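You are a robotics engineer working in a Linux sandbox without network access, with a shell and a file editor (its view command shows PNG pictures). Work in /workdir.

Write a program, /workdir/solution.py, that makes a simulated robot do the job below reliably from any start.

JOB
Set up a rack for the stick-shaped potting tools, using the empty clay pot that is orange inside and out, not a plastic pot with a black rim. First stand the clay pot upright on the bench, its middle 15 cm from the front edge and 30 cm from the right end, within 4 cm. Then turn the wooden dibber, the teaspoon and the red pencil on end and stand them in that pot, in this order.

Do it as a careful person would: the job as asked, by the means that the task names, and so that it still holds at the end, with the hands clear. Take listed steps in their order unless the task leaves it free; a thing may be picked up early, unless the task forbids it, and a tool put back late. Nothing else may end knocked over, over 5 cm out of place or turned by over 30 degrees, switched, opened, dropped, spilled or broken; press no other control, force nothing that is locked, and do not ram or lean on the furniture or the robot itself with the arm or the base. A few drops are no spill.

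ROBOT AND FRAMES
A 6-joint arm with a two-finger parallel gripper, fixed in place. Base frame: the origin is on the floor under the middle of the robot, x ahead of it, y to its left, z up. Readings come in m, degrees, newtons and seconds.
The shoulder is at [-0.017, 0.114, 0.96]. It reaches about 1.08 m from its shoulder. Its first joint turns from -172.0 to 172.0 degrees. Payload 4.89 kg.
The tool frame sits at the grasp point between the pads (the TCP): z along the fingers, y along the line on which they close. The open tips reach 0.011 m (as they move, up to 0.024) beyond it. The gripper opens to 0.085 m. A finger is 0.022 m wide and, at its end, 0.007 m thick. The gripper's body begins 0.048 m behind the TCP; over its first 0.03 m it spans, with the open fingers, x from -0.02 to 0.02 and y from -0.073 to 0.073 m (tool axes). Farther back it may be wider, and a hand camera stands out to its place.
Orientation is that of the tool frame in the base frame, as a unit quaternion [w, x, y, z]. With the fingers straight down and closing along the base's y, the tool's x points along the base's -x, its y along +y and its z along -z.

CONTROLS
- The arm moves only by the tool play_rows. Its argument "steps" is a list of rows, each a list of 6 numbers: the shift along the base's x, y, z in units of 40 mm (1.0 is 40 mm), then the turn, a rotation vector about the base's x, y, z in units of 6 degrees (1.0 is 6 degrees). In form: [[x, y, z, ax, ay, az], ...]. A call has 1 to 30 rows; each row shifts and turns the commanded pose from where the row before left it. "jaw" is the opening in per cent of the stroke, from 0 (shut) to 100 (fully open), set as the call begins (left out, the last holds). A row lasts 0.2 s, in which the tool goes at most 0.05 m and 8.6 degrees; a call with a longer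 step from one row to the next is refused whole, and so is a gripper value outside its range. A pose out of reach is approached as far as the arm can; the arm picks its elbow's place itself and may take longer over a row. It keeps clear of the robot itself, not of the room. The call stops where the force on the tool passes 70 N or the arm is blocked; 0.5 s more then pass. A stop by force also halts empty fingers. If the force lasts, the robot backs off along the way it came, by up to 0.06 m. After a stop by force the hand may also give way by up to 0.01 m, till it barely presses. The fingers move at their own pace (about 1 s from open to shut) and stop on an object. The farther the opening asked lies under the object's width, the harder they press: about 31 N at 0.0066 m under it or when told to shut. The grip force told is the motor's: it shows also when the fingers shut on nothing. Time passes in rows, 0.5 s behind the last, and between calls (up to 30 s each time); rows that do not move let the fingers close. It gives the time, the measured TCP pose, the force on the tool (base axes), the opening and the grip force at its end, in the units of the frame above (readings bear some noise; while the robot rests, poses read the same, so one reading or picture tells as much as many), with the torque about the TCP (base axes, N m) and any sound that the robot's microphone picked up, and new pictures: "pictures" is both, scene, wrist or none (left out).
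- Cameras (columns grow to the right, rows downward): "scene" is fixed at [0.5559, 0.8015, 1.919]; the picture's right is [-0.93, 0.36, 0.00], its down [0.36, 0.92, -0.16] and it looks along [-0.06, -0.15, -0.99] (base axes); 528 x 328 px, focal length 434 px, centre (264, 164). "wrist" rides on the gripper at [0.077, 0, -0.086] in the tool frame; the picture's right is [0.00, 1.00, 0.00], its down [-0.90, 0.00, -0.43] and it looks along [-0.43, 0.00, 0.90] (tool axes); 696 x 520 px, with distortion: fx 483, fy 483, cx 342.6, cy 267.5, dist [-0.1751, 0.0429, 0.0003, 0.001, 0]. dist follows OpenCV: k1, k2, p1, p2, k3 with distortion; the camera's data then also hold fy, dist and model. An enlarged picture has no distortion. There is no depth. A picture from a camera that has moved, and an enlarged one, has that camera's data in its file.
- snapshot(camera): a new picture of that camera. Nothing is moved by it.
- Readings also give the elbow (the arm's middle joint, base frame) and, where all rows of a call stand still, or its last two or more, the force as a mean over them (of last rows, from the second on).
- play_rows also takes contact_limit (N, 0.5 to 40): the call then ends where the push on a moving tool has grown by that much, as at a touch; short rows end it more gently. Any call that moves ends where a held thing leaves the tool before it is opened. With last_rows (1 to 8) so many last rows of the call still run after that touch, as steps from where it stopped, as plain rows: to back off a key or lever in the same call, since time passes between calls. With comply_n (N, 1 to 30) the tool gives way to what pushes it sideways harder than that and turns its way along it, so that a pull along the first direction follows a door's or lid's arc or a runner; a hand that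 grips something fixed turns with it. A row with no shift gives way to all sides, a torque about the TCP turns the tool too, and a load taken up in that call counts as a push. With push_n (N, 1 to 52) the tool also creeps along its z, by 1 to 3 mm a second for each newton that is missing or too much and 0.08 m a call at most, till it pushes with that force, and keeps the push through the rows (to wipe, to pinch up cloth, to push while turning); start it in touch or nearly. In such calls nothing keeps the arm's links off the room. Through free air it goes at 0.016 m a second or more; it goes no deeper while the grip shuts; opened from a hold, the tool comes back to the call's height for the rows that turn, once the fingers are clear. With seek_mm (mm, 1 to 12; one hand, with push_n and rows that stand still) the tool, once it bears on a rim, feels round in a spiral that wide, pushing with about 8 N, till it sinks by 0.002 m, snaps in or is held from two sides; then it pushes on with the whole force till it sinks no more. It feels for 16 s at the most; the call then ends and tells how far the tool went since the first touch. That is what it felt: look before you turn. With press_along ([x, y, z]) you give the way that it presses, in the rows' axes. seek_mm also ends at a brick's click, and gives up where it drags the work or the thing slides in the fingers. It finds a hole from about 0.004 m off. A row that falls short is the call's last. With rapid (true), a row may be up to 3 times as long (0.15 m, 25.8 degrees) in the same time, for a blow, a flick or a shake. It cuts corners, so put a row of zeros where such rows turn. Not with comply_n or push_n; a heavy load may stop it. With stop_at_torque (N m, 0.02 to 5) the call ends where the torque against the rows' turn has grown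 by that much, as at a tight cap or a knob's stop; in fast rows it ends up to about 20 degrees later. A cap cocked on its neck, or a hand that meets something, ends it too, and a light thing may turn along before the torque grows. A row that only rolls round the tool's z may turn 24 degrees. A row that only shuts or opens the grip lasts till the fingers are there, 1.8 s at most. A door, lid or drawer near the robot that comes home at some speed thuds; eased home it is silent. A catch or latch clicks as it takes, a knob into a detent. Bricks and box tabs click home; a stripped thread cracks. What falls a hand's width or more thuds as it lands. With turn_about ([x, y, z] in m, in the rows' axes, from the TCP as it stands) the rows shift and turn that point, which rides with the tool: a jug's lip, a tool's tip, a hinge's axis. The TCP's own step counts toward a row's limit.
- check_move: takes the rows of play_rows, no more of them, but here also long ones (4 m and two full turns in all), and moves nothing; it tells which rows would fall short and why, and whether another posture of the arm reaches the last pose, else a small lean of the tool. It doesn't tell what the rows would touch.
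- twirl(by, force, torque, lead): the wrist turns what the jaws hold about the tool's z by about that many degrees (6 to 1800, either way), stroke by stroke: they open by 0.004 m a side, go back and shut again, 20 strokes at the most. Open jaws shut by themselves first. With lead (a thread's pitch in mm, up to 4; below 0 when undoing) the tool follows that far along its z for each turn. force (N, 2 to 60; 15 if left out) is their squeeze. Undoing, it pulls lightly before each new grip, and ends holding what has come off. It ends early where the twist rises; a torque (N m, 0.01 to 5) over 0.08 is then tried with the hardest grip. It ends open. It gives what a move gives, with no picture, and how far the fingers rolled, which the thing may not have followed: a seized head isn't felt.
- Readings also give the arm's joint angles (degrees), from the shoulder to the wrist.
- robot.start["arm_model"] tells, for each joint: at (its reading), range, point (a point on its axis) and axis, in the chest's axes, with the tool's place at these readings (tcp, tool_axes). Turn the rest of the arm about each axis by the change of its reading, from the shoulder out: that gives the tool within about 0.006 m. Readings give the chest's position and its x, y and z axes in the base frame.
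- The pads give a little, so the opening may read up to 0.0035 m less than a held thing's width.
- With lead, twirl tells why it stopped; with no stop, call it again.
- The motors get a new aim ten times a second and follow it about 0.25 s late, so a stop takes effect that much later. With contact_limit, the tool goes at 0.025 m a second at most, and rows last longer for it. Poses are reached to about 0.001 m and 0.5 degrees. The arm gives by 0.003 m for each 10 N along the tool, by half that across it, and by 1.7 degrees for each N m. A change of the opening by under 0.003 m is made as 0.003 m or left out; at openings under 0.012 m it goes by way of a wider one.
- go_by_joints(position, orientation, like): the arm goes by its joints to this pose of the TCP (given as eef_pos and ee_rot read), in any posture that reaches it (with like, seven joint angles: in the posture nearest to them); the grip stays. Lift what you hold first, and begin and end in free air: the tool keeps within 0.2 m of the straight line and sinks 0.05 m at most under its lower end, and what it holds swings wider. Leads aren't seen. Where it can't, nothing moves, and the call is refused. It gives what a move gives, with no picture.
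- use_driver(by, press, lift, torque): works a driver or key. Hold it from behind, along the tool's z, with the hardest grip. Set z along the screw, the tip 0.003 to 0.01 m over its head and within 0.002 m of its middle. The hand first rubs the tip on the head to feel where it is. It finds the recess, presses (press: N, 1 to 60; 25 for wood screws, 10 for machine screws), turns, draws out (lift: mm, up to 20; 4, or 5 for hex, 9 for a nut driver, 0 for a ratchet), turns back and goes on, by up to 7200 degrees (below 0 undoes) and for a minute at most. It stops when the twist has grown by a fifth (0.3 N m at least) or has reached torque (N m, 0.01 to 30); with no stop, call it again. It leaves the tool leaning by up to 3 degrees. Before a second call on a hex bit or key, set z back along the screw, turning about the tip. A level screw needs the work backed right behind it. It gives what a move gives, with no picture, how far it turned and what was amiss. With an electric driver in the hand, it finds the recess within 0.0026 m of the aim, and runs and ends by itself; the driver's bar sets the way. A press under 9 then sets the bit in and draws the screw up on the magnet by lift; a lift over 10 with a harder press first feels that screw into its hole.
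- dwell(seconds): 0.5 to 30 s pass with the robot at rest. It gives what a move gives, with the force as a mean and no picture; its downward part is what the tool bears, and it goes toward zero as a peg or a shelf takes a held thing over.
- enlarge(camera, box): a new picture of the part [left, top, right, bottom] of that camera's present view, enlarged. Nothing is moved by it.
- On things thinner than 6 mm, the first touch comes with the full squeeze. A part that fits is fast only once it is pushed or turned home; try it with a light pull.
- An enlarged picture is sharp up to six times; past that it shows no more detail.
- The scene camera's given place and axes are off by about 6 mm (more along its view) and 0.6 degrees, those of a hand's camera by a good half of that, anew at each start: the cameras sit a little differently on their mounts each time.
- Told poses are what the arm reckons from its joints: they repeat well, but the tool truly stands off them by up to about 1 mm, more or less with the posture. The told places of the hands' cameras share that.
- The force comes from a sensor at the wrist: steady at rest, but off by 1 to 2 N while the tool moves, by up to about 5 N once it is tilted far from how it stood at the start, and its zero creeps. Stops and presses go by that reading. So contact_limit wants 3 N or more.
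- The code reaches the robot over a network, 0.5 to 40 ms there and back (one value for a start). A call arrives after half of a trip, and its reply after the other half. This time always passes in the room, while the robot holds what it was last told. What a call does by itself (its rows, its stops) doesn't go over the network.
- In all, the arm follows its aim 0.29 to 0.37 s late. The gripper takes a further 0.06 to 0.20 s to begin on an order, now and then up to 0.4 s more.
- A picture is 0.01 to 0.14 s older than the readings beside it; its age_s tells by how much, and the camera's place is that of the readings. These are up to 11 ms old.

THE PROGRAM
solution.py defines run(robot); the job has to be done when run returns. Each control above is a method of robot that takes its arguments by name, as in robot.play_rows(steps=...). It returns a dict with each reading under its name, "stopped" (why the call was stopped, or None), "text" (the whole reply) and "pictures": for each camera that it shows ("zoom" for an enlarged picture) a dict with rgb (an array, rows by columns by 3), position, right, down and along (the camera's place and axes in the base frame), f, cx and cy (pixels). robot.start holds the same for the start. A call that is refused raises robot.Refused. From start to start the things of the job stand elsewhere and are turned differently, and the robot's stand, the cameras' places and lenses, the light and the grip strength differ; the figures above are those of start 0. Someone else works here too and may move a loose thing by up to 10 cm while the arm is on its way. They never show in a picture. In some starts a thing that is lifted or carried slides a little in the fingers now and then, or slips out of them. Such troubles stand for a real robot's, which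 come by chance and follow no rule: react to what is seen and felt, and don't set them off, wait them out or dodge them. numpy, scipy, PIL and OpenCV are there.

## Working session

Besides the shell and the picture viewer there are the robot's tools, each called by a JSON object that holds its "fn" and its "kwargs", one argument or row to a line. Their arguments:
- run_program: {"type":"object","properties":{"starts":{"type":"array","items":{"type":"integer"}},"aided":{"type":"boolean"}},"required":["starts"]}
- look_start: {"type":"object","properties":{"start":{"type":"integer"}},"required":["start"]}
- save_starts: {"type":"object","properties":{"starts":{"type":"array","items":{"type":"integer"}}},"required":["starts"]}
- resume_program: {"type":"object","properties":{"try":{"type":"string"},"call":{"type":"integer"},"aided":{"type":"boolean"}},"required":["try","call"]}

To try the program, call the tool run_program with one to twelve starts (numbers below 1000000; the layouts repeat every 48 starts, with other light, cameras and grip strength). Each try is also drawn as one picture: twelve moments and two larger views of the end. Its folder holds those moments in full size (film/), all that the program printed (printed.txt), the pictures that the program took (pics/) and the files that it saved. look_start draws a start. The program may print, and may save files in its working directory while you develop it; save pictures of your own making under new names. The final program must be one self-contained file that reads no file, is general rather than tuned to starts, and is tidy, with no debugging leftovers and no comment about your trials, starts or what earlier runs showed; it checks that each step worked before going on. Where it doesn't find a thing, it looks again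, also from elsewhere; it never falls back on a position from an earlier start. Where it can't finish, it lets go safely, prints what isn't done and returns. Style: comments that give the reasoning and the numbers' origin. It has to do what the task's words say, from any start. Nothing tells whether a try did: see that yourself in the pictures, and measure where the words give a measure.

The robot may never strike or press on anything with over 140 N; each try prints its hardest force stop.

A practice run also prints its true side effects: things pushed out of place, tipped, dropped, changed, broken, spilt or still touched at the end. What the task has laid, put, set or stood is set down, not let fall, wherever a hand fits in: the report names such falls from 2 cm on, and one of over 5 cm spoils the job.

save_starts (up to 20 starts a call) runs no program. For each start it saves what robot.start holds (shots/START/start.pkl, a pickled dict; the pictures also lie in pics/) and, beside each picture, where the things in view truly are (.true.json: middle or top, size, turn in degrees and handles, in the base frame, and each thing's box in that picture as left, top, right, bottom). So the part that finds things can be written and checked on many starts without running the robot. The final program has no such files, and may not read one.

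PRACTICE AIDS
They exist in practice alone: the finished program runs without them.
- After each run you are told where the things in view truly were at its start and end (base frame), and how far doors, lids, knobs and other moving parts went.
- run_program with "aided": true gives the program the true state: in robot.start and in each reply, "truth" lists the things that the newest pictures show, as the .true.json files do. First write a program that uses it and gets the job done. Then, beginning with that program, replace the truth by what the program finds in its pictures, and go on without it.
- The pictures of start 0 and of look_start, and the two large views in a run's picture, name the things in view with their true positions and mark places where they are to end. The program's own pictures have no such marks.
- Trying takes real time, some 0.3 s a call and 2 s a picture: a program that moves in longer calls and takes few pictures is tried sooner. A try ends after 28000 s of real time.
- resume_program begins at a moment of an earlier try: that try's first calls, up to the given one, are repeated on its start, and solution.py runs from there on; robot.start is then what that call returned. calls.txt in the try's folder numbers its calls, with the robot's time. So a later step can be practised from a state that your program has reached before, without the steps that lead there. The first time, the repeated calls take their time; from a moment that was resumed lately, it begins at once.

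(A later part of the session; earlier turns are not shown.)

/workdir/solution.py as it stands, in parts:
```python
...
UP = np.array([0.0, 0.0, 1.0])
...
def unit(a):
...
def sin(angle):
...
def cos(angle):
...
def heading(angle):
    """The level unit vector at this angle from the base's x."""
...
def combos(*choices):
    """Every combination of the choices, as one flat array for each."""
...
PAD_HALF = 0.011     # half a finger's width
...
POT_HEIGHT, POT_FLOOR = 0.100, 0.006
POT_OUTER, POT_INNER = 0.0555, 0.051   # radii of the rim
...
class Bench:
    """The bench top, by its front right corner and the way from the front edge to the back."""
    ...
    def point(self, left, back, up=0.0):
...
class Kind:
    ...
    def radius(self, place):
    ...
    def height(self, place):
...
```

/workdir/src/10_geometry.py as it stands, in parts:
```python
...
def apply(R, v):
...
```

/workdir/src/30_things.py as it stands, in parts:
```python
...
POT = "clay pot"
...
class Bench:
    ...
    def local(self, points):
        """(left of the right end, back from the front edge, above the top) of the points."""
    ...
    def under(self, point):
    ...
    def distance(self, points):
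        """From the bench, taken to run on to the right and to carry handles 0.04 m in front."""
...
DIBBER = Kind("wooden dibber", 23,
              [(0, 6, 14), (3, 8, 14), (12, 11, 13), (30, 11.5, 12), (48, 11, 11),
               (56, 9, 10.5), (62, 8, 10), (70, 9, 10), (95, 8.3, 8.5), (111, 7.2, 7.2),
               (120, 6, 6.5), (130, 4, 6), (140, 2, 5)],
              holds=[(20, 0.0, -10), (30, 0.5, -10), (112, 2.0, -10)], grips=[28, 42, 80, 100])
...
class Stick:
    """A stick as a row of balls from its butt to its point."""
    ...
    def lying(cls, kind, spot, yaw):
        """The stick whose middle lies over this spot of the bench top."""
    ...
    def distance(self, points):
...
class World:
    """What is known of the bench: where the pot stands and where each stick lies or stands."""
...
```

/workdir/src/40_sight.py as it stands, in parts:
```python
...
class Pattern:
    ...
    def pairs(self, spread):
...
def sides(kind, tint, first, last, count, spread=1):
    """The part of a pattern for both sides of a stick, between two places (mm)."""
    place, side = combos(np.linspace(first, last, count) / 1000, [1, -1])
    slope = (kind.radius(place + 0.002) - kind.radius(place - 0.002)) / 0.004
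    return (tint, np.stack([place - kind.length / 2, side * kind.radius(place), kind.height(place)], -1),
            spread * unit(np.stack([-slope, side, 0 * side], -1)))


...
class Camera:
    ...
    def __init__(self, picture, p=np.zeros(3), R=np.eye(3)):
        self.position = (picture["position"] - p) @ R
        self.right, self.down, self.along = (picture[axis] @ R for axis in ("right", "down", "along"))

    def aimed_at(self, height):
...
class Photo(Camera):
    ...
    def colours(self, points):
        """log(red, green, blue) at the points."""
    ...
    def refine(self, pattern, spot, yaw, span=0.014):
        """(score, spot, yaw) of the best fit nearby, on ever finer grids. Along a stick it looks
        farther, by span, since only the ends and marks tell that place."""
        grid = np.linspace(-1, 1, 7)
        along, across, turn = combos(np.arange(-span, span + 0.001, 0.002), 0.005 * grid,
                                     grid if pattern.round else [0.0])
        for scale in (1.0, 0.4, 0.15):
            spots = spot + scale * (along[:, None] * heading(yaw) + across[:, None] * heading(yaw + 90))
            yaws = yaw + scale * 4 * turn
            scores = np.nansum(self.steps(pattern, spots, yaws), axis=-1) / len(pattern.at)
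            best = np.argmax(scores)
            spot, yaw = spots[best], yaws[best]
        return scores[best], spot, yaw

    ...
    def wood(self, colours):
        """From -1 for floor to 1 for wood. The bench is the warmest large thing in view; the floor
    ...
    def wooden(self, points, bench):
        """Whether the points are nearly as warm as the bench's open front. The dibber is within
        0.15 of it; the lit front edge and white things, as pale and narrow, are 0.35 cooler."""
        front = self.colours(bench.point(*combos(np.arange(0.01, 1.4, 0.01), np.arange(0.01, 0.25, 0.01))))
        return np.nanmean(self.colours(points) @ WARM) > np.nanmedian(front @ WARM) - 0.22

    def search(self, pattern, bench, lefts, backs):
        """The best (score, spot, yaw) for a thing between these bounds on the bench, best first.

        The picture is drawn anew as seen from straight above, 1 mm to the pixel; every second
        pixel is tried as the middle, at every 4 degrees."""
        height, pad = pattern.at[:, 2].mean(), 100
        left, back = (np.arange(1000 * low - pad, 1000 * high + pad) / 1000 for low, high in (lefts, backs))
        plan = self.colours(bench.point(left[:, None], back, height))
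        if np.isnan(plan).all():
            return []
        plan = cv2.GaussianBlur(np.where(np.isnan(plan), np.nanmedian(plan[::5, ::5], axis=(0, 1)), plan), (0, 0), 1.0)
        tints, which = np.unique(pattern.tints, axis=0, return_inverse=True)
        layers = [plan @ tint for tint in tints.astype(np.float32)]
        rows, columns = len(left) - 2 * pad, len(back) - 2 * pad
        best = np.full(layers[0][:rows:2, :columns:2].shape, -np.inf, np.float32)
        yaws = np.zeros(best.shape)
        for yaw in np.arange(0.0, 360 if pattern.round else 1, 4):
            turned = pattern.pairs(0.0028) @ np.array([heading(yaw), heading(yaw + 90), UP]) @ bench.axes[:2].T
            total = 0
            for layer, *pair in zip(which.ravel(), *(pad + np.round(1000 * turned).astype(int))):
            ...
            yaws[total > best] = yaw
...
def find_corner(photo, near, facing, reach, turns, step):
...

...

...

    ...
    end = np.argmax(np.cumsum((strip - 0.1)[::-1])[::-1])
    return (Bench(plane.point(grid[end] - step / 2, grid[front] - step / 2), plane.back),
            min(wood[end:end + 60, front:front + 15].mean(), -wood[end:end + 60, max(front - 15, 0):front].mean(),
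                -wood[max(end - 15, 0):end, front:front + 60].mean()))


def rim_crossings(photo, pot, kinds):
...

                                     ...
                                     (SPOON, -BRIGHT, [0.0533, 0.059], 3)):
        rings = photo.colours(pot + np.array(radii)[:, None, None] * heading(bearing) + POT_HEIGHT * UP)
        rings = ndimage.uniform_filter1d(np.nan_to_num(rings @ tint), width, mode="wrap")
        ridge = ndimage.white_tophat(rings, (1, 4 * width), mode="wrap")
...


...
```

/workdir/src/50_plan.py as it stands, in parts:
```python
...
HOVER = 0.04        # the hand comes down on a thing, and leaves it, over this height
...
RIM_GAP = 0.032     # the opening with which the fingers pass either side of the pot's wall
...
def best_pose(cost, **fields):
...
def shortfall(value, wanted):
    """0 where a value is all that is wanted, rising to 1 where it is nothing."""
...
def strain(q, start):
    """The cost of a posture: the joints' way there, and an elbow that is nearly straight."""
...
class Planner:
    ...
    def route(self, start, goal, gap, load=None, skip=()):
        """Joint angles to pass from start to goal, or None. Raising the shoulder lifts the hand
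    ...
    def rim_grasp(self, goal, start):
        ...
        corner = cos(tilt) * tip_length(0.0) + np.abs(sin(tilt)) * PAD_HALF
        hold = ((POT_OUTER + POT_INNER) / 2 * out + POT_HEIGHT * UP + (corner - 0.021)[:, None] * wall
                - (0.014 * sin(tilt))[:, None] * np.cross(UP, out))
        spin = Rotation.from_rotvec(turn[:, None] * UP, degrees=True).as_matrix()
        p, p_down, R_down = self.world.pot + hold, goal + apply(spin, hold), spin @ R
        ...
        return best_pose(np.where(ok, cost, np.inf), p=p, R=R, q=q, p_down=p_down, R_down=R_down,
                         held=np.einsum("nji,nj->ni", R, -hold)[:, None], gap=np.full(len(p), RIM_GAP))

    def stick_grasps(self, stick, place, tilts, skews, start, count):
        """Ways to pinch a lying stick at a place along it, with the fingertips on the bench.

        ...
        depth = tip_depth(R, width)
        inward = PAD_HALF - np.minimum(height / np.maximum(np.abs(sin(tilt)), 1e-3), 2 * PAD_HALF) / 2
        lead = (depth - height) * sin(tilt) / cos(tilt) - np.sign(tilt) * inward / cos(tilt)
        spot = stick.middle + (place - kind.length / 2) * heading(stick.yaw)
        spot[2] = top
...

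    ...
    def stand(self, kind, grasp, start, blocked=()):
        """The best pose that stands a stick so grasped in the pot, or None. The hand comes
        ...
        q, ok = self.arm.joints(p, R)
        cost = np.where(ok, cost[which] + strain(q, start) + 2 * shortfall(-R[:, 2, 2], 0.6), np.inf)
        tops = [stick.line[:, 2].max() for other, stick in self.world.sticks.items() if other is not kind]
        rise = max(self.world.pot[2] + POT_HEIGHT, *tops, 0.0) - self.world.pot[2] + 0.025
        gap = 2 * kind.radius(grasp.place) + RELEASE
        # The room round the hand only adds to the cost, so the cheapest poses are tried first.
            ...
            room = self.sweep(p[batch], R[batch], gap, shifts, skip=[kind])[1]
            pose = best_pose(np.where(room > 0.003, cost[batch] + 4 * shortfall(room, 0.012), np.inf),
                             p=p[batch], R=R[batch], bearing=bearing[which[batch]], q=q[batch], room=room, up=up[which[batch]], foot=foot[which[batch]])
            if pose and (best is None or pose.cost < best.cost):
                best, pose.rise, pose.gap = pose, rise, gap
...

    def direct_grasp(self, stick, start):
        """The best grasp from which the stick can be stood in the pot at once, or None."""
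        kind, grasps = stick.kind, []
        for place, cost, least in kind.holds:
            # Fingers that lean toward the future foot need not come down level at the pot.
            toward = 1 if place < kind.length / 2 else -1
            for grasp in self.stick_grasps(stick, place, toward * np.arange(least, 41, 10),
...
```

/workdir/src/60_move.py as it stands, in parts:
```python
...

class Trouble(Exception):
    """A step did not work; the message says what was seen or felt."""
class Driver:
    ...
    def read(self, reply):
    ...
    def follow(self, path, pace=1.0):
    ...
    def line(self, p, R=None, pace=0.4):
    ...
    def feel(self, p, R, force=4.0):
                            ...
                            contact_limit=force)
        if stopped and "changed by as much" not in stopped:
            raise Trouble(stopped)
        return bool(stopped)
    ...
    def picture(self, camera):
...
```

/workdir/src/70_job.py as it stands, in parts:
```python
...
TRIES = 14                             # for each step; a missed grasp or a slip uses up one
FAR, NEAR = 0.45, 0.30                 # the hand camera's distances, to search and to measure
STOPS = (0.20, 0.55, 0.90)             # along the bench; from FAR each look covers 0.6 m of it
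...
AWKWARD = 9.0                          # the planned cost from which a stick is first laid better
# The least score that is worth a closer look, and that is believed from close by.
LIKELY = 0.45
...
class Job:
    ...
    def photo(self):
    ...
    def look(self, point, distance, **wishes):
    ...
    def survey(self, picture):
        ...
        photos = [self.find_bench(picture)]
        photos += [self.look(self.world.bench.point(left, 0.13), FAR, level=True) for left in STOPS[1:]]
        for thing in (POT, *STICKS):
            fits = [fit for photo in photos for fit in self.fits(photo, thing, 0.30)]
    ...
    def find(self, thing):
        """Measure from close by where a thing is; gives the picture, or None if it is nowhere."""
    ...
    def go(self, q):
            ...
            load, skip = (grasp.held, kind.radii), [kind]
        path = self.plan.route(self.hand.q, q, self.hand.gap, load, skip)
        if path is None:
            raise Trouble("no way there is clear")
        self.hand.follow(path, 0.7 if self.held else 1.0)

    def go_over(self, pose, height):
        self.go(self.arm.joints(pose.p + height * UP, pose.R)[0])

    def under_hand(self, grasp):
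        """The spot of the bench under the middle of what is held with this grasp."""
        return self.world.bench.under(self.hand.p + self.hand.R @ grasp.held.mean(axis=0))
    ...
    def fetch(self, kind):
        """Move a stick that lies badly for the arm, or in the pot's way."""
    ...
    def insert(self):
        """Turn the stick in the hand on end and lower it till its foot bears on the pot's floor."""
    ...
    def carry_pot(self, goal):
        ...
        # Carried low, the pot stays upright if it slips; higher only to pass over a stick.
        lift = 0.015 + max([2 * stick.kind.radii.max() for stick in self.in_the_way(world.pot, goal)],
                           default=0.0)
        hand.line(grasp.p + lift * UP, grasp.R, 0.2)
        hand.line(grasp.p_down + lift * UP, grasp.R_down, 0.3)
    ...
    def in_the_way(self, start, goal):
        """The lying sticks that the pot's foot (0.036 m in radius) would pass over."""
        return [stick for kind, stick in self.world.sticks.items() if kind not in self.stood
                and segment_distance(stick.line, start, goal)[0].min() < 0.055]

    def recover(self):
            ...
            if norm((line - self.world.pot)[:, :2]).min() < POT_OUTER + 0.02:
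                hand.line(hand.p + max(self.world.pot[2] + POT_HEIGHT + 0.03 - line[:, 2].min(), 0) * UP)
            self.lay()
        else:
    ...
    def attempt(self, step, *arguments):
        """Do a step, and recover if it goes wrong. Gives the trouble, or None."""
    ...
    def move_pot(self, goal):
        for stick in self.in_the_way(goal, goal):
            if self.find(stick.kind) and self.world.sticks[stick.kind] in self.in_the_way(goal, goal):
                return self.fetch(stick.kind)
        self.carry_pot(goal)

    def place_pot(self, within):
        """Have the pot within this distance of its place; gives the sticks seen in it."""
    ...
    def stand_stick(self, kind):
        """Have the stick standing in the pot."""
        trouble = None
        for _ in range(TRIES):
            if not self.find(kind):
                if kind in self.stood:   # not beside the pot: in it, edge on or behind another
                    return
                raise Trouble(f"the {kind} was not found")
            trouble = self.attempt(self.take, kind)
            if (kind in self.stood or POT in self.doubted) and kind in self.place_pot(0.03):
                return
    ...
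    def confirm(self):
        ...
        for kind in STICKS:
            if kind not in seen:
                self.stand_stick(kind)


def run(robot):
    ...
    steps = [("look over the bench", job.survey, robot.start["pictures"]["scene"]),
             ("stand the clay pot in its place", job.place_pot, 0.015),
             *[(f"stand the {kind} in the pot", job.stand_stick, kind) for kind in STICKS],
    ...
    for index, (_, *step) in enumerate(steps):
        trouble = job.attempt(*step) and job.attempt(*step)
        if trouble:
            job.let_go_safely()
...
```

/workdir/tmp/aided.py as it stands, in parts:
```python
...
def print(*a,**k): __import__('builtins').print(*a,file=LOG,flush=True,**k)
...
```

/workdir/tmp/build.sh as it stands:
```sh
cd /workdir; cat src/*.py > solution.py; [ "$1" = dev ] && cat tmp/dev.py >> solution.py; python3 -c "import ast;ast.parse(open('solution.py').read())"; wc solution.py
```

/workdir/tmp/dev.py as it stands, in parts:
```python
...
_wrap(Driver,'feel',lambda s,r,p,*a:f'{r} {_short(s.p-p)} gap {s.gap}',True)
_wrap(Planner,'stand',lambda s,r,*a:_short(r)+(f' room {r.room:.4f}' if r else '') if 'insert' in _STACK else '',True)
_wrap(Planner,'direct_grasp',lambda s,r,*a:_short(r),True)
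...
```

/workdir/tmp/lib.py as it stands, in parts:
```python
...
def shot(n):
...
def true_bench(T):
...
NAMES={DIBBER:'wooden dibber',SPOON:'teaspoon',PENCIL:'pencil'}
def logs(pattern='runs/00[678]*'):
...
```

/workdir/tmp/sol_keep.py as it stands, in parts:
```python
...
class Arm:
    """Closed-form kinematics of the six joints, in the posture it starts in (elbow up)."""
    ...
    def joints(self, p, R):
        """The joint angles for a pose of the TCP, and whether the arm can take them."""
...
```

```bash
cd /workdir; python3 - <<'E'
def edit(f,*pairs):
    s=open('src/'+f).read()
    for a,b in pairs:
        assert s.count(a)==1,(f,a,s.count(a))
        s=s.replace(a,b)
    open('src/'+f,'w').write(s)
edit('40_sight.py',
("""    return (tint, np.stack([place - kind.length / 2, side * kind.radius(place), kind.height(place)], -1),
            spread * unit(np.stack([-slope, side, 0 * side], -1)))
""","""    at = np.stack([place - kind.length / 2, side * kind.radius(place), kind.height(place)], -1)
    return tint, at, spread * unit(np.stack([-slope, side, 0 * side], -1))
"""),
("""        self.right, self.down, self.along = (picture[axis] @ R for axis in ("right", "down", "along"))
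""","""        self.right, self.down, self.along = (picture[way] @ R for way in ("right", "down", "along"))
"""),
("""            spots = spot + scale * (along[:, None] * heading(yaw) + across[:, None] * heading(yaw + 90))
""","""            spots = spot + scale * (np.outer(along, heading(yaw))
                                    + np.outer(across, heading(yaw + 90)))
"""),
("""        front = self.colours(bench.point(*combos(np.arange(0.01, 1.4, 0.01), np.arange(0.01, 0.25, 0.01))))
""","""        grid = combos(np.arange(0.01, 1.4, 0.01), np.arange(0.01, 0.25, 0.01))
        front = self.colours(bench.point(*grid))
"""),
("""        left, back = (np.arange(1000 * low - pad, 1000 * high + pad) / 1000 for low, high in (lefts, backs))
""","""        left, back = (np.arange(1000 * low - pad, 1000 * high + pad) / 1000
                      for low, high in (lefts, backs))
"""),
("""        plan = cv2.GaussianBlur(np.where(np.isnan(plan), np.nanmedian(plan[::5, ::5], axis=(0, 1)), plan), (0, 0), 1.0)
""","""        plan = np.where(np.isnan(plan), np.nanmedian(plan[::5, ::5], axis=(0, 1)), plan)
        plan = cv2.GaussianBlur(plan, (0, 0), 1.0)
"""),
("""            turned = pattern.pairs(0.0028) @ np.array([heading(yaw), heading(yaw + 90), UP]) @ bench.axes[:2].T
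""","""            axes = np.array([heading(yaw), heading(yaw + 90), UP])
            turned = pattern.pairs(0.0028) @ axes @ bench.axes[:2].T
"""),
("""    return (Bench(plane.point(grid[end] - step / 2, grid[front] - step / 2), plane.back),
            min(wood[end:end + 60, front:front + 15].mean(), -wood[end:end + 60, max(front - 15, 0):front].mean(),
                -wood[max(end - 15, 0):end, front:front + 60].mean()))
""","""    inside = wood[end:end + 60, front:front + 15].mean()
    before = wood[end:end + 60, max(front - 15, 0):front].mean()
    beside = wood[max(end - 15, 0):end, front:front + 60].mean()
    corner = plane.point(grid[end] - step / 2, grid[front] - step / 2)
    return Bench(corner, plane.back), min(inside, -before, -beside)
"""),
("""        rings = photo.colours(pot + np.array(radii)[:, None, None] * heading(bearing) + POT_HEIGHT * UP)
""","""        rings = photo.colours(pot + POT_HEIGHT * UP + np.multiply.outer(radii, heading(bearing)))
"""),
)
edit('50_plan.py',
("""        hold = ((POT_OUTER + POT_INNER) / 2 * out + POT_HEIGHT * UP + (corner - 0.021)[:, None] * wall
                - (0.014 * sin(tilt))[:, None] * np.cross(UP, out))
""","""        rim = (POT_OUTER + POT_INNER) / 2 * out + POT_HEIGHT * UP
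        hold = (rim + (corner - 0.021)[:, None] * wall
                - (0.014 * sin(tilt))[:, None] * np.cross(UP, out))
"""),
("""                         held=np.einsum("nji,nj->ni", R, -hold)[:, None], gap=np.full(len(p), RIM_GAP))
""","""                         held=np.einsum("nji,nj->ni", R, -hold)[:, None],
                         gap=np.full(len(p), RIM_GAP))
"""),
("""        inward = PAD_HALF - np.minimum(height / np.maximum(np.abs(sin(tilt)), 1e-3), 2 * PAD_HALF) / 2
        lead = (depth - height) * sin(tilt) / cos(tilt) - np.sign(tilt) * inward / cos(tilt)
""","""        chord = np.minimum(height / np.maximum(np.abs(sin(tilt)), 1e-3), 2 * PAD_HALF)
        lead = ((depth - height) * sin(tilt) - np.sign(tilt) * (PAD_HALF - chord / 2)) / cos(tilt)
"""),
("""        cost = np.where(ok, cost[which] + strain(q, start) + 2 * shortfall(-R[:, 2, 2], 0.6), np.inf)
        tops = [stick.line[:, 2].max() for other, stick in self.world.sticks.items() if other is not kind]
        rise = max(self.world.pot[2] + POT_HEIGHT, *tops, 0.0) - self.world.pot[2] + 0.025
""","""        cost = cost[which] + strain(q, start) + 2 * shortfall(-R[:, 2, 2], 0.6)
        cost[~ok] = np.inf
        # The foot comes in 0.025 m above the rim and the sticks that stand in the pot.
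        tops = [stick.line[:, 2].max() - self.world.pot[2]
                for other, stick in self.world.sticks.items() if other is not kind]
        rise = max([POT_HEIGHT, *tops]) + 0.025
"""),
("""            pose = best_pose(np.where(room > 0.003, cost[batch] + 4 * shortfall(room, 0.012), np.inf),
                             p=p[batch], R=R[batch], bearing=bearing[which[batch]], q=q[batch], room=room, up=up[which[batch]], foot=foot[which[batch]])
""","""            total = np.where(room > 0.003, cost[batch] + 4 * shortfall(room, 0.012), np.inf)
            pose = best_pose(total, p=p[batch], R=R[batch], q=q[batch],
                             bearing=bearing[which[batch]])
"""),
("""        kind, grasps = stick.kind, []
        for place, skew in itertools.product(kind.grips, (0, 15, 25, 35, 45, 55)):
            grasps += self.stick_grasps(stick, place, np.arange(-55, 56, 5), [-skew, skew], start, 1)
""","""        tilts, grasps = np.arange(-55, 56, 5), []
        for place, skew in itertools.product(stick.kind.grips, (0, 15, 25, 35, 45, 55)):
            grasps += self.stick_grasps(stick, place, tilts, [-skew, skew], start, 1)
"""),
)
edit('60_move.py',
("""        if stopped and "changed by as much" not in stopped:
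""","""        if stopped and TOUCH not in stopped:
"""),
("""class Trouble(Exception):""","""TOUCH = "changed by as much"    # the robot's words for a stop at the contact limit


class Trouble(Exception):"""),
)
edit('70_job.py',
("""        photos += [self.look(self.world.bench.point(left, 0.13), FAR, level=True) for left in STOPS[1:]]
""","""        for left in STOPS[1:]:
            photos.append(self.look(self.world.bench.point(left, 0.13), FAR, level=True))
"""),
("""        lift = 0.015 + max([2 * stick.kind.radii.max() for stick in self.in_the_way(world.pot, goal)],
                           default=0.0)
""","""        lift = 0.015 + max((2 * kind.radii.max() for kind in self.in_the_way(world.pot, goal)),
                           default=0.0)
"""),
("""        return [stick for kind, stick in self.world.sticks.items() if kind not in self.stood
""","""        return [kind for kind, stick in self.world.sticks.items() if kind not in self.stood
"""),
("""                hand.line(hand.p + max(self.world.pot[2] + POT_HEIGHT + 0.03 - line[:, 2].min(), 0) * UP)
""","""                below_rim = self.world.pot[2] + POT_HEIGHT - line[:, 2].min()
                hand.line(hand.p + max(below_rim + 0.03, 0.0) * UP)
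"""),
("""        for stick in self.in_the_way(goal, goal):
            if self.find(stick.kind) and self.world.sticks[stick.kind] in self.in_the_way(goal, goal):
                return self.fetch(stick.kind)
        self.carry_pot(goal)
""","""        \"\"\"Carry the pot to the goal; if a stick lies there, move that away instead.\"\"\"
        for kind in self.in_the_way(goal, goal):
            if self.find(kind) and kind in self.in_the_way(goal, goal):
                self.fetch(kind)
                return
        self.carry_pot(goal)
"""),
("""            if kind not in seen:
                self.stand_stick(kind)
""","""            if kind not in seen:
                self.stand_stick(kind)
"""),
)
s=open('tmp/dev.py').read().replace("+(f' room {r.room:.4f}' if r else '')","")
open('tmp/dev.py','w').write(s)
E
sh tmp/build.sh; awk 'length>100{print FILENAME":"FNR": "$0}' src/*.py; python3 -m pyflakes solution.py; python3 -m pycodestyle --max-line-length=100 solution.py; grep -h "changed by" -r runs/*/calls.txt runs/*/log.txt | head -2
```

```text
 1392  8811 70020 solution.py
python3.13: No module named pyflakes
python3.13: No module named pycodestyle
```

```bash
cd /workdir; python3 - <<'E'
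def edit(f,*pairs):
    s=open('src/'+f).read()
    for a,b in pairs:
        assert s.count(a)>=1,(f,a,s.count(a))
        s=s.replace(a,b)
    open('src/'+f,'w').write(s)
edit('70_job.py',
("""# The least score that is worth""","""# The pot may stand 0.04 m off its place, and is measured to 0.01 m. It is set down well within
# that; later, with sticks in it, it is carried again only if it has been moved near the limit.
WELL_PLACED, STILL_PLACED = 0.015, 0.03
# The least score that is worth"""),
("place_pot(0.03)","place_pot(STILL_PLACED)"),
("job.place_pot, 0.015)","job.place_pot, WELL_PLACED)"),
("""        trouble = None
        for _ in range(TRIES):
            if not self.find(kind):
                if kind in self.stood:   # not beside the pot: in it, edge on or behind another
                    return
                raise Trouble(f"the {kind} was not found")
""","""        if POT not in self.last:
            self.place_pot(STILL_PLACED)
        trouble = None
        for _ in range(TRIES):
            if not self.find(kind):
                if kind not in self.stood:
                    raise Trouble(f"the {kind} was not found")
                # Edge on or behind another stick, it does not show against the rim.
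                print(f"The {kind} is not made out in the pot, but has not fallen beside it.")
                return
"""),
("""        trouble = job.attempt(*step) and job.attempt(*step)
""","""        trouble = job.attempt(*step) and job.attempt(*step)    # a step that fails gets a second go
"""),
)
E
sh tmp/build.sh dev; awk 'length>100{print FILENAME":"FNR": "$0}' src/*.py
```

```text
 1472  9200 74771 solution.py
```

{"fn": "run_program", "kwargs": {
  "starts": [54,55,56,57,58,59,60,61],
  "aided": true
}}

```text
start 54: the program ran to its end; ended at 219 s after 97 calls; force stops 0; side effects: none; picture: runs/021_start54/film.png
truly, at the start (base frame, m): clay pot middle [0.619, 0.646, 0.85], turned -11.0 degrees; potting bench top [0.29, 0.926, 0.8], turned -45.0 degrees; wooden dibber middle [0.346, 0.89, 0.81], turned -57.0 degrees; teaspoon middle [0.841, 0.302, 0.807], turned -168.0 degrees; pencil middle [0.529, 0.813, 0.805], turned -178.0 degrees
truly, at the end (base frame, m): clay pot middle [0.727, 0.519, 0.85], turned -9.0 degrees; potting bench top [0.29, 0.926, 0.8], turned -45.0 degrees; wooden dibber middle [0.75, 0.512, 0.869], turned 25.0 degrees; teaspoon middle [0.748, 0.542, 0.871], turned -112.0 degrees; pencil middle [0.709, 0.553, 0.885], turned 119.0 degrees; spray head middle [0.829, 0.781, 0.896], turned -45.0 degrees; pot saucer middle [0.909, 0.612, 0.812], turned -45.0 degrees; heated propagator plug middle [1.039, 0.481, 0.848], turned -45.0 degrees; plant mister middle [0.833, 0.776, 0.868], turned -45.0 degrees; heated propagator cord middle [1.047, 0.546, 0.812]
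truly, parts that move: propagator switch turns from -12 (shut) to 12 (open) degrees: -12 at the start, -12 to -12 on the way, -12 at the end; thermostat dial turns from -90 (shut) to 90 (open) degrees: -90 at the start, -90 to -90 on the way, -90 at the end; label drawer slides from 0 (shut) to 300 (open) mm: 0 at the start, 0 to 0 on the way, 0 at the end
The clay pot is in its place, with the dibber, the teaspoon and the pencil in it.
0 troubles:

start 55: the program ran to its end; ended at 194 s after 82 calls; force stops 0; side effects: none; picture: runs/021_start55/film.png
truly, at the start (base frame, m): clay pot middle [0.556, 0.678, 0.85], turned -83.0 degrees; potting bench top [0.29, 0.856, 0.8], turned -45.0 degrees; wooden dibber middle [0.299, 0.909, 0.81], turned -50.0 degrees; teaspoon middle [0.776, 0.269, 0.807], turned 8.0 degrees; pencil middle [0.437, 0.726, 0.804], turned 41.0 degrees
truly, at the end (base frame, m): clay pot middle [0.73, 0.444, 0.85], turned -84.0 degrees; potting bench top [0.29, 0.856, 0.8], turned -45.0 degrees; wooden dibber middle [0.748, 0.416, 0.875], turned -60.0 degrees; teaspoon middle [0.769, 0.452, 0.874], turned -166.0 degrees; pencil middle [0.742, 0.485, 0.89], turned -108.0 degrees; spray head middle [0.828, 0.71, 0.896], turned -45.0 degrees; mister nozzle middle [0.796, 0.743, 0.974], turned to 90.0 degrees (shut 0.0, open 90.0); mister trigger middle [0.801, 0.737, 0.933], turned to -0.0 degrees (shut 0.0, open 20.0); pot saucer middle [0.908, 0.541, 0.812], turned -45.0 degrees; plant mister middle [0.833, 0.706, 0.868], turned -45.0 degrees; cloth drawer middle [0.708, 0.524, 0.689], slid to 0.0 (shut 0.0, open 0.3); heated propagator plug middle [1.039, 0.411, 0.848], turned -45.0 degrees; plant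 label middle [0.632, 0.775, 0.804], turned -35.0 degrees; heated propagator cord middle [1.047, 0.475, 0.812]
truly, parts that move: mister nozzle turns from 0 (shut) to 90 (open) degrees: 90 at the start, 90 to 90 on the way, 90 at the end; mister trigger turns from 0 (shut) to 20 (open) degrees: -0 at the start, -0 to -0 on the way, -0 at the end; cloth drawer slides from 0 (shut) to 300 (open) mm: 0 at the start, 0 to 0 on the way, 0 at the end; label drawer slides from 0 (shut) to 300 (open) mm: 0 at the start, 0 to 0 on the way, 0 at the end; thermostat dial turns from -90 (shut) to 90 (open) degrees: -90 at the start, -90 to -90 on the way, -90 at the end; propagator switch turns from -12 (shut) to 12 (open) degrees: -12 at the start, -12 to -12 on the way, -12 at the end; propagator lid turns from 0 (shut) to 98 (open) degrees: -0 at the start, -0 to -0 on the way, -0 at the end
The clay pot is in its place, with the dibber, the teaspoon and the pencil in it.
0 troubles:

start 56: the program ran to its end; ended at 187 s after 82 calls; force stops 0; side effects: none; picture: runs/021_start56/film.png
truly, at the start (base frame, m): clay pot middle [0.59, 0.622, 0.85], turned -25.0 degrees; potting bench top [0.219, 0.926, 0.8], turned -45.0 degrees; wooden dibber middle [0.359, 0.896, 0.81], turned 12.0 degrees; teaspoon middle [0.729, 0.31, 0.807], turned 39.0 degrees; pencil middle [0.448, 0.71, 0.804], turned 105.0 degrees
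truly, at the end (base frame, m): clay pot middle [0.657, 0.519, 0.85], turned -26.0 degrees; potting bench top [0.219, 0.926, 0.8], turned -45.0 degrees; wooden dibber middle [0.636, 0.545, 0.876], turned -47.0 degrees; teaspoon middle [0.688, 0.542, 0.874], turned -135.0 degrees; pencil middle [0.68, 0.511, 0.875], turned 163.0 degrees; spray head middle [0.758, 0.781, 0.896], turned -45.0 degrees; pot saucer middle [0.838, 0.612, 0.812], turned -45.0 degrees; mister nozzle middle [0.725, 0.813, 0.974], turned to 90.0 degrees (shut 0.0, open 90.0); mister trigger middle [0.731, 0.808, 0.933], turned to -0.0 degrees (shut 0.0, open 20.0); heated propagator plug middle [0.969, 0.481, 0.848], turned -45.0 degrees; plant mister middle [0.762, 0.776, 0.868], turned -45.0 degrees; cloth drawer middle [0.637, 0.595, 0.689], slid to 0.0 (shut 0.0, open 0.3); heated propagator cord middle [0.976, 0.546, 0.812]
truly, parts that move: mister nozzle turns from 0 (shut) to 90 (open) degrees: 90 at the start, 90 to 90 on the way, 90 at the end; mister trigger turns from 0 (shut) to 20 (open) degrees: -0 at the start, -0 to -0 on the way, -0 at the end; cloth drawer slides from 0 (shut) to 300 (open) mm: 0 at the start, 0 to 0 on the way, 0 at the end; label drawer slides from 0 (shut) to 300 (open) mm: 0 at the start, 0 to 0 on the way, 0 at the end; propagator switch turns from -12 (shut) to 12 (open) degrees: -12 at the start, -12 to -12 on the way, -12 at the end
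The clay pot is in its place, with the dibber, the teaspoon and the pencil in it.
0 troubles:

start 57: the program ran to its end; ended at 343 s after 166 calls; force stops 0; side effects: none; picture: runs/021_start57/film.png
truly, at the start (base frame, m): clay pot middle [0.514, 0.66, 0.85], turned 145.0 degrees; potting bench top [0.255, 0.891, 0.8], turned -45.0 degrees; wooden dibber middle [0.247, 0.885, 0.81], turned -28.0 degrees; teaspoon middle [0.855, 0.33, 0.807], turned 125.0 degrees; pencil middle [0.411, 0.619, 0.804], turned 121.0 degrees
truly, at the end (base frame, m): clay pot middle [0.7, 0.487, 0.85], turned 155.0 degrees; potting bench top [0.255, 0.891, 0.8], turned -45.0 degrees; wooden dibber middle [0.721, 0.466, 0.875], turned 143.0 degrees; teaspoon middle [0.734, 0.499, 0.872], turned 172.0 degrees; pencil middle [0.705, 0.513, 0.875], turned -108.0 degrees; spray head middle [0.793, 0.745, 0.896], turned -45.0 degrees; pot saucer middle [0.873, 0.576, 0.812], turned -45.0 degrees; mister nozzle middle [0.761, 0.778, 0.974], turned to 90.0 degrees (shut 0.0, open 90.0); mister trigger middle [0.766, 0.772, 0.933], turned to -0.0 degrees (shut 0.0, open 20.0); plant mister middle [0.798, 0.741, 0.868], turned -45.0 degrees; heated propagator plug middle [1.004, 0.445, 0.848], turned -45.0 degrees; heated propagator cord middle [1.011, 0.51, 0.812]
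truly, parts that move: mister nozzle turns from 0 (shut) to 90 (open) degrees: 90 at the start, 90 to 90 on the way, 90 at the end; mister trigger turns from 0 (shut) to 20 (open) degrees: -0 at the start, -0 to -0 on the way, -0 at the end; cloth drawer slides from 0 (shut) to 300 (open) mm: 0 at the start, 0 to 0 on the way, 0 at the end; propagator switch turns from -12 (shut) to 12 (open) degrees: -12 at the start, -12 to -12 on the way, -12 at the end; thermostat dial turns from -90 (shut) to 90 (open) degrees: -90 at the start, -90 to -90 on the way, -90 at the end; propagator lid turns from 0 (shut) to 98 (open) degrees: -0 at the start, -0 to -0 on the way, -0 at the end
The clay pot is in its place, with the dibber, the teaspoon and the pencil in it.
5 troubles: 34s carry_pot/expect clay pot: the clay pot is not where it was | 92s insert/feel: stopped in row 8: SLIP | 132s fetch wooden dibber/lay: stopped in row 8: SLIP | 159s stand_stick wooden dibber/insert: no way there is clear | 287s stand_stick red pencil/insert: stopped in row 24: SLIP

start 58: the program ran to its end; ended at 215 s after 97 calls; force stops 0; side effects: none; picture: runs/021_start58/film.png
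truly, at the start (base frame, m): clay pot middle [0.651, 0.658, 0.85], turned -139.0 degrees; potting bench top [0.255, 0.962, 0.8], turned -45.0 degrees; wooden dibber middle [0.258, 0.985, 0.81], turned -40.0 degrees; teaspoon middle [0.835, 0.39, 0.807], turned 108.0 degrees; pencil middle [0.381, 0.824, 0.804], turned 48.0 degrees
truly, at the end (base frame, m): clay pot middle [0.69, 0.553, 0.85], turned -137.0 degrees; potting bench top [0.255, 0.962, 0.8], turned -45.0 degrees; wooden dibber middle [0.712, 0.528, 0.875], turned -36.0 degrees; teaspoon middle [0.724, 0.571, 0.874], turned -154.0 degrees; pencil middle [0.689, 0.596, 0.891], turned -92.0 degrees; spray head middle [0.793, 0.816, 0.896], turned -45.0 degrees; pot saucer middle [0.873, 0.647, 0.812], turned -45.0 degrees; plant mister middle [0.798, 0.812, 0.868], turned -45.0 degrees; heated propagator plug middle [1.004, 0.516, 0.848], turned -45.0 degrees; plant label middle [0.597, 0.881, 0.804], turned -35.0 degrees
truly, parts that move: cloth drawer slides from 0 (shut) to 300 (open) mm: 0 at the start, 0 to 0 on the way, 0 at the end; propagator switch turns from -12 (shut) to 12 (open) degrees: -12 at the start, -12 to -12 on the way, -12 at the end; thermostat dial turns from -90 (shut) to 90 (open) degrees: -90 at the start, -90 to -90 on the way, -90 at the end; label drawer slides from 0 (shut) to 300 (open) mm: 0 at the start, 0 to 0 on the way, 0 at the end
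The clay pot is in its place, with the dibber, the teaspoon and the pencil in it.
1 troubles: 162s stand_stick red pencil/insert: stopped in row 21: SLIP

start 59: the program ran to its end; ended at 225 s after 96 calls; force stops 0; side effects: none; picture: runs/021_start59/film.png
truly, at the start (base frame, m): clay pot middle [0.724, 0.662, 0.85], turned -94.0 degrees; potting bench top [0.29, 0.926, 0.8], turned -45.0 degrees; wooden dibber middle [0.344, 0.749, 0.81], turned -70.0 degrees; teaspoon middle [0.892, 0.315, 0.807], turned -135.0 degrees; pencil middle [0.583, 0.804, 0.804], turned -56.0 degrees
truly, at the end (base frame, m): clay pot middle [0.73, 0.516, 0.85], turned -99.0 degrees; potting bench top [0.29, 0.926, 0.8], turned -45.0 degrees; wooden dibber middle [0.718, 0.546, 0.875], turned -57.0 degrees; teaspoon middle [0.766, 0.531, 0.873], turned -136.0 degrees; pencil middle [0.755, 0.507, 0.876], turned -25.0 degrees; spray head middle [0.829, 0.781, 0.896], turned -45.0 degrees; pot saucer middle [0.909, 0.612, 0.812], turned -45.0 degrees; mister nozzle middle [0.796, 0.813, 0.974], turned to 90.0 degrees (shut 0.0, open 90.0); plant mister middle [0.833, 0.776, 0.868], turned -45.0 degrees; heated propagator cord middle [1.047, 0.546, 0.812]
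truly, parts that move: mister nozzle turns from 0 (shut) to 90 (open) degrees: 90 at the start, 90 to 90 on the way, 90 at the end; mister trigger turns from 0 (shut) to 20 (open) degrees: -0 at the start, -0 to -0 on the way, -0 at the end
The clay pot is in its place, with the dibber, the teaspoon and the pencil in it.
0 troubles:

start 60: the program ran to its end; ended at 199 s after 86 calls; force stops 0; side effects: none; picture: runs/021_start60/film.png
truly, at the start (base frame, m): clay pot middle [0.709, 0.672, 0.85], turned -125.0 degrees; potting bench top [0.29, 0.926, 0.8], turned -45.0 degrees; wooden dibber middle [0.158, 0.956, 0.81], turned -138.0 degrees; teaspoon middle [0.812, 0.289, 0.807], turned 102.0 degrees; pencil middle [0.489, 0.732, 0.804], turned 30.0 degrees
truly, at the end (base frame, m): clay pot middle [0.726, 0.514, 0.85], turned -124.0 degrees; potting bench top [0.29, 0.926, 0.8], turned -45.0 degrees; wooden dibber middle [0.707, 0.541, 0.875], turned 120.0 degrees; teaspoon middle [0.758, 0.536, 0.874], turned -152.0 degrees; pencil middle [0.766, 0.499, 0.889], turned 166.0 degrees; spray head middle [0.829, 0.781, 0.896], turned -45.0 degrees; mister nozzle middle [0.796, 0.813, 0.974], turned to 90.0 degrees (shut 0.0, open 90.0); mister trigger middle [0.802, 0.808, 0.933], turned to -0.0 degrees (shut 0.0, open 20.0); pot saucer middle [0.909, 0.612, 0.812], turned -45.0 degrees; plant mister middle [0.833, 0.776, 0.868], turned -45.0 degrees; cloth drawer middle [0.708, 0.595, 0.689], slid to 0.0 (shut 0.0, open 0.3); heated propagator plug middle [1.039, 0.481, 0.848], turned -45.0 degrees; duster middle [0.661, 0.644, 0.666], its own corners [[0.517, 0.637, 0.666], [0.662, 0.503, 0.667], [0.797, 0.649, 0.667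], [0.652, 0.782, 0.667]], 100% lying open; plant label middle [0.632, 0.845, 0.804], turned -35.0 degrees
truly, parts that move: mister nozzle turns from 0 (shut) to 90 (open) degrees: 90 at the start, 90 to 90 on the way, 90 at the end; mister trigger turns from 0 (shut) to 20 (open) degrees: -0 at the start, -0 to -0 on the way, -0 at the end; cloth drawer slides from 0 (shut) to 300 (open) mm: 0 at the start, 0 to 0 on the way, 0 at the end; thermostat dial turns from -90 (shut) to 90 (open) degrees: -90 at the start, -90 to -90 on the way, -90 at the end; label drawer slides from 0 (shut) to 300 (open) mm: 0 at the start, 0 to 0 on the way, 0 at the end
The clay pot is in its place, with the dibber, the teaspoon and the pencil in it.
0 troubles:

start 61: the program ran to its end; ended at 286 s after 125 calls; force stops 0; side effects: none; picture: runs/021_start61/film.png
truly, at the start (base frame, m): clay pot middle [0.543, 0.707, 0.85], turned 47.0 degrees; potting bench top [0.29, 0.926, 0.8], turned -45.0 degrees; wooden dibber middle [0.391, 0.988, 0.81], turned -51.0 degrees; teaspoon middle [0.903, 0.425, 0.807], turned 126.0 degrees; pencil middle [0.269, 0.851, 0.804], turned -138.0 degrees
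truly, at the end (base frame, m): clay pot middle [0.733, 0.511, 0.85], turned 46.0 degrees; potting bench top [0.29, 0.926, 0.8], turned -45.0 degrees; wooden dibber middle [0.727, 0.54, 0.874], turned -85.0 degrees; teaspoon middle [0.768, 0.504, 0.872], turned -145.0 degrees; pencil middle [0.757, 0.522, 0.876], turned 32.0 degrees; spray head middle [0.829, 0.781, 0.896], turned -45.0 degrees; pot saucer middle [0.909, 0.612, 0.812], turned -45.0 degrees; mister nozzle middle [0.796, 0.813, 0.974], turned to 90.0 degrees (shut 0.0, open 90.0); heated propagator plug middle [1.039, 0.481, 0.848], turned -45.0 degrees; mister trigger middle [0.802, 0.808, 0.933], turned to -0.0 degrees (shut 0.0, open 20.0); plant mister middle [0.833, 0.776, 0.868], turned -45.0 degrees; cloth drawer middle [0.708, 0.595, 0.689], slid to 0.0 (shut 0.0, open 0.3); heated propagator cord middle [1.047, 0.546, 0.812]
truly, parts that move: mister nozzle turns from 0 (shut) to 90 (open) degrees: 90 at the start, 90 to 90 on the way, 90 at the end; mister trigger turns from 0 (shut) to 20 (open) degrees: -0 at the start, -0 to -0 on the way, -0 at the end; cloth drawer slides from 0 (shut) to 300 (open) mm: 0 at the start, 0 to 0 on the way, 0 at the end; label drawer slides from 0 (shut) to 300 (open) mm: 0 at the start, 0 to 0 on the way, 0 at the end; thermostat dial turns from -90 (shut) to 90 (open) degrees: -90 at the start, -90 to -90 on the way, -90 at the end; propagator lid turns from 0 (shut) to 98 (open) degrees: -0 at the start, -0 to -0 on the way, -0 at the end
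The clay pot is in its place, with the dibber, the teaspoon and the pencil in it.
1 troubles: 177s stand_stick teaspoon/pick teaspoon: stopped in row 6: SLIP
```

```bash
cd /workdir; awk '$1>=80 && $1<=215' runs/021_start57/log.txt | cut -c1-200; tail -1 runs/021_*/log.txt | grep cpu | tr '\n' ' '
```

```text
   82       ->grip 0.0156
   84  insert
   84     ->stand <cost=2.737 bearing=300.0 q=[41, 59, 46, 85, 150, -67]>
   90    expect clay pot
   92     TROUBLE in feel: stopped in row 8: the held thing left the tool; the commanded pose is now the measured one gap 0.0 p [0.7082 0.4696 1.0215]
   92  recover
   93     ->grip 0.0
   94    find clay pot
   99       ->fits clay pot 0.98e(-2,-0) 0.98e(-2,-0) 0.98e(-2,-0)
   99   ->check_pot {} nearer 0.0009961732406487105 wooden dibber [0.804, 0.365, 0.816] tilt 99 z [0.789, 0.842]
   99  find wooden dibber
  102     ->fits wooden dibber 0.67e(1,1,-1) 0.51e(-54,266,-60) 0.47e(136,-28,-155)
  106     ->fits wooden dibber 0.56e(7,1,-0) 0.55e(7,1,-0) 0.46e(141,-32,-156)
  109     ->fits wooden dibber 0.51e(10,6,0) 0.51e(10,6,0) 0.49e(-51,263,-60)
  112     ->fits wooden dibber 
  115     ->fits wooden dibber 0.61e(3,0,-3) 0.61e(3,0,-2) 0.61e(3,0,-3)
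  118     ->fits wooden dibber 0.67e(2,1,-0) 0.50e(18,5,-1) 0.49e(-51,31,124)
  118   ->direct_grasp None
  118  fetch wooden dibber
  118    pick wooden dibber <cost=5.973 place=0.1 tilt=5.0 skew=45.0 q=[18, 54, 57, 107, 93, -42]>
  122      expect wooden dibber
  126       ->feel True [0.0, 0.0, 0.002] gap 0.0684
  128         ->grip 0.0173
  130    lay
  132     TROUBLE in lay: stopped in row 8: the held thing left the tool; the commanded pose is now the measured one gap 0.0 p [0.7715 0.3873 0.9756]
  132  recover
  133     ->grip 0.0
  135  find wooden dibber
  140     ->fits wooden dibber 0.74e(-1,-1,-1)
  143     ->fits wooden dibber 0.77e(-1,-0,-0) 0.48e(1,-19,-0) 0.46e(83,34,-139)
  143   ->direct_grasp <cost=2.412 place=0.02 tilt=20.0 skew=0.0 q=[8, 36, 94, 130, 70, -90]>
  143  pick wooden dibber <cost=2.412 place=0.02 tilt=20.0 skew=0.0 q=[8, 36, 94, 130, 70, -90]>
  151    expect wooden dibber
  154     ->feel True [0.0, 0.0, 0.005] gap 0.0512
  157       ->grip 0.0228
  159  insert
  159     ->stand <cost=2.228 bearing=315.0 q=[40, 52, 64, 122, 146, -98]>
  159   TROUBLE in insert: no way there is clear gap 0.0228 p [0.6733 0.3063 0.8643]
  159  recover
  160     ->grip 0.0228
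  163    lay
  170       ->feel True [0.0, -0.001, 0.009] gap 0.0228
  173  find wooden dibber
  178     ->fits wooden dibber 0.75e(-2,-1,0)
  178   ->direct_grasp <cost=2.558 place=0.02 tilt=20.0 skew=0.0 q=[33, 42, 85, 135, 72, -64]>
  178  pick wooden dibber <cost=2.558 place=0.02 tilt=20.0 skew=0.0 q=[33, 42, 85, 135, 72, -64]>
  186    expect wooden dibber
  189     ->feel True [0.001, 0.0, 0.006] gap 0.0504
  192       ->grip 0.0228
  194  insert
  194     ->stand <cost=2.234 bearing=315.0 q=[40, 52, 64, 122, 146, -98]>
  200    expect clay pot
  208     ->feel True [-0.0, -0.0, 0.018] gap 0.0228
  213    find clay pottail: option used in invalid context -- 1
```

View /workdir/runs/021_start57/film.png

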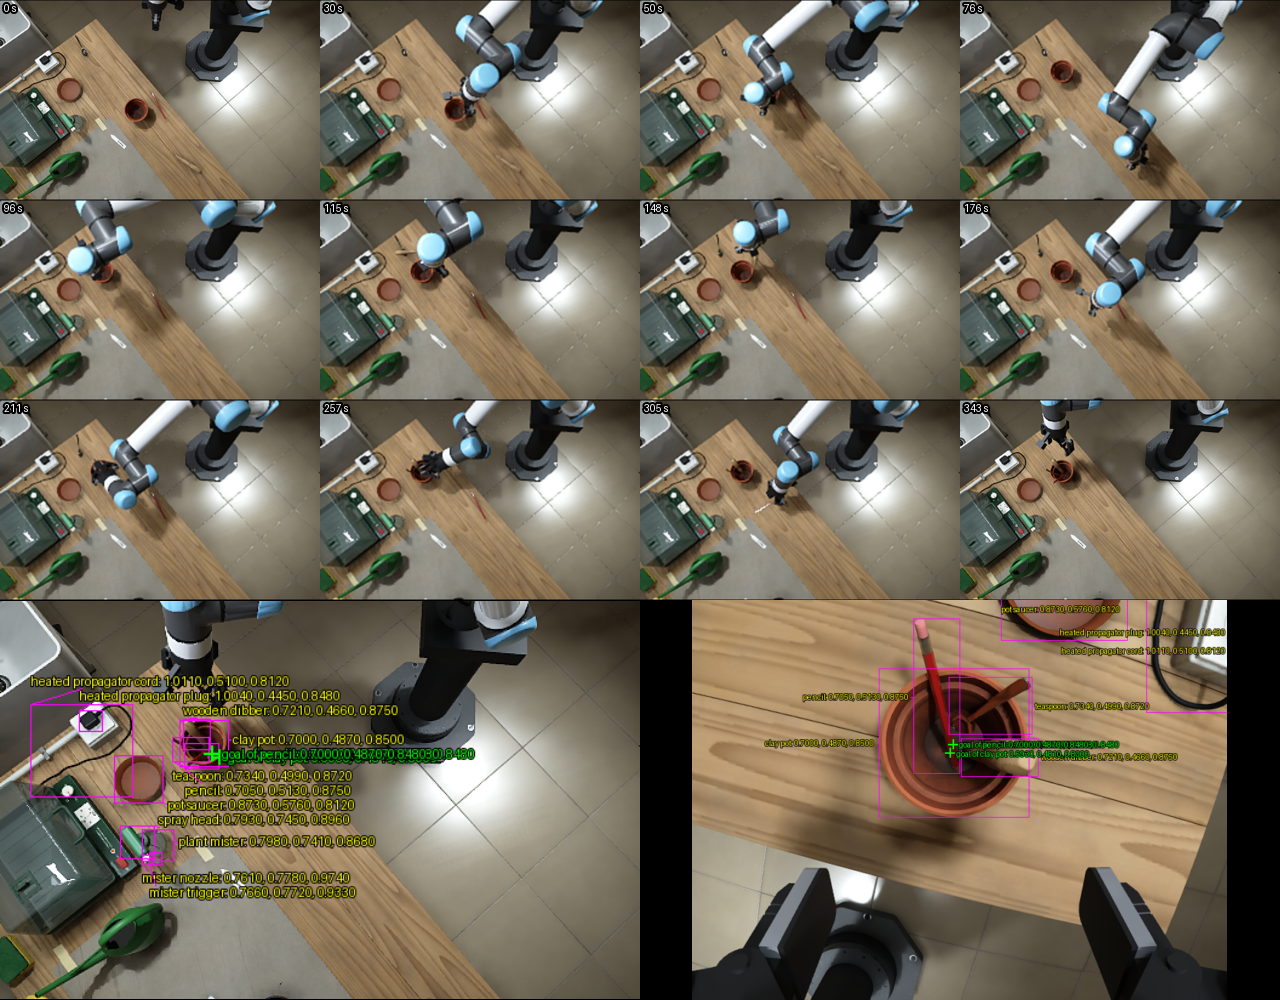

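```bash
cd /workdir; cat > tmp/t21.py <<'E'
import sys; sys.path.insert(0,'tmp')
from lib import *
s,T=shot(9); L=[l for l in logs('runs/021_start57') if l['t']<152]; l=L[-1]; T=l['truth']
arm=Arm(s); w=World(true_bench(T)); P=Planner(arm,w); w.pot=l['last']['clay pot']
for k,n in NAMES.items(): w.sticks[k]=Stick.lying(k,w.bench.under(np.array(T[n]['centre'])),T[n]['yaw']); print(n,T[n]['centre'],T[n]['yaw'],w.bench.local(np.array(T[n]['centre'])))
g=P.direct_grasp(w.sticks[DIBBER],np.array([8,36,94,130,70,-90.])); print(g.q)
st=P.stand(DIBBER,g,g.q); a=arm.joints(g.p+HOVER*UP,g.R)[0]; b=arm.joints(st.p+st.rise*UP,st.R)[0]; print(a,b)
print(P.route(a,b,.0228,(g.held,DIBBER.radii),[DIBBER]) is None)
def room(q,skip):
    p,R=arm.pose(q); held=p[...,None,:]+apply(R[...,None,:,:],g.held)
    return P.room(q,.0228,skip=skip),w.distance(held,DIBBER.radii,skip=skip)
for up,down in ((0,0),(8,8),(13,13),(26,26)):
    c=np.array([a,a,b,b]); c[1:3,1]-=(up,down); path=np.concatenate([np.linspace(x,y,6) for x,y in zip(c,c[1:])])
    print(up,down,*[(1000*r).round().astype(int) for r in room(path,[DIBBER])],sep='\n')
E
python3 tmp/t21.py; grep -c "no way" runs/*/log.txt | grep -v ":0"
```

```text
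wooden dibber [0.668, 0.361, 0.81] 98.0 [0.23319831 0.04726851 0.01      ]
teaspoon [0.865, 0.33, 0.807] 111.0 [0.07197796 0.16464823 0.007     ]
pencil [0.411, 0.619, 0.804] 121.0 [0.5973583  0.04797561 0.004     ]
[  8.10153152  36.10764212  93.47361665 129.6182132   70.00003274
 -89.89195242]
[  8.10153152  32.84551421  91.90893644 124.79140508  70.00003274
 -89.89195242] [ 40.4436944   45.57986374  55.76861104 108.11623613 145.93222809
 -98.15265812]
True
0
0
[ 40  40  40  40  40  40  40  46  62  50  69 136 136 136 136 136 136 136]
[24 24 24 24 24 24 24 16 10  8 -3 47 47 47 47 47 47 47]
8
8
[ 40  58  76  94 107 113 113 103 106 129 175 244 244 223 201 180 158 136]
[ 24  16   9   7  19  36  36  14  13  35  80 146 146 125 103  83  64  47]
13
13
[ 40  69  98 112 126 145 145 144 157 189 241 311 311 277 242 207 172 136]
[ 24  10   9  34  63  93  93  75  77 101 147 213 213 178 143 109  75  47]
26
26
[ 40  98 126 167 215 267 267 279 308 352 410 480 480 413 345 277 207 136]
[ 24   9  63 123 183 242 242 233 243 272 320 384 384 316 247 178 109  47]
runs/021_start57/log.txt:1
```

```bash
cd /workdir; python3 - <<'E'
s=open('src/70_job.py').read()
a=s[s.index("        path = self.plan.route(self.hand.q, q, self.hand.gap, load, skip)"):s.index("    def go_over(")]
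s=s.replace(a,'''        path = self.plan.route(self.hand.q, q, self.hand.gap, load, skip)
        if path is None:
            # Raising the shoulder also draws the hand in; close behind the pot, rise straight.
            self.hand.line(self.hand.p + POT_HEIGHT * UP)
            path = self.plan.route(self.hand.q, q, self.hand.gap, load, skip)
        if path is None:
            raise Trouble("no way there is clear")
        self.hand.follow(path, 0.7 if self.held else 1.0)

''')
open('src/70_job.py','w').write(s)
E
sh tmp/build.sh dev
```

```text
 1476  9231 75028 solution.py
```

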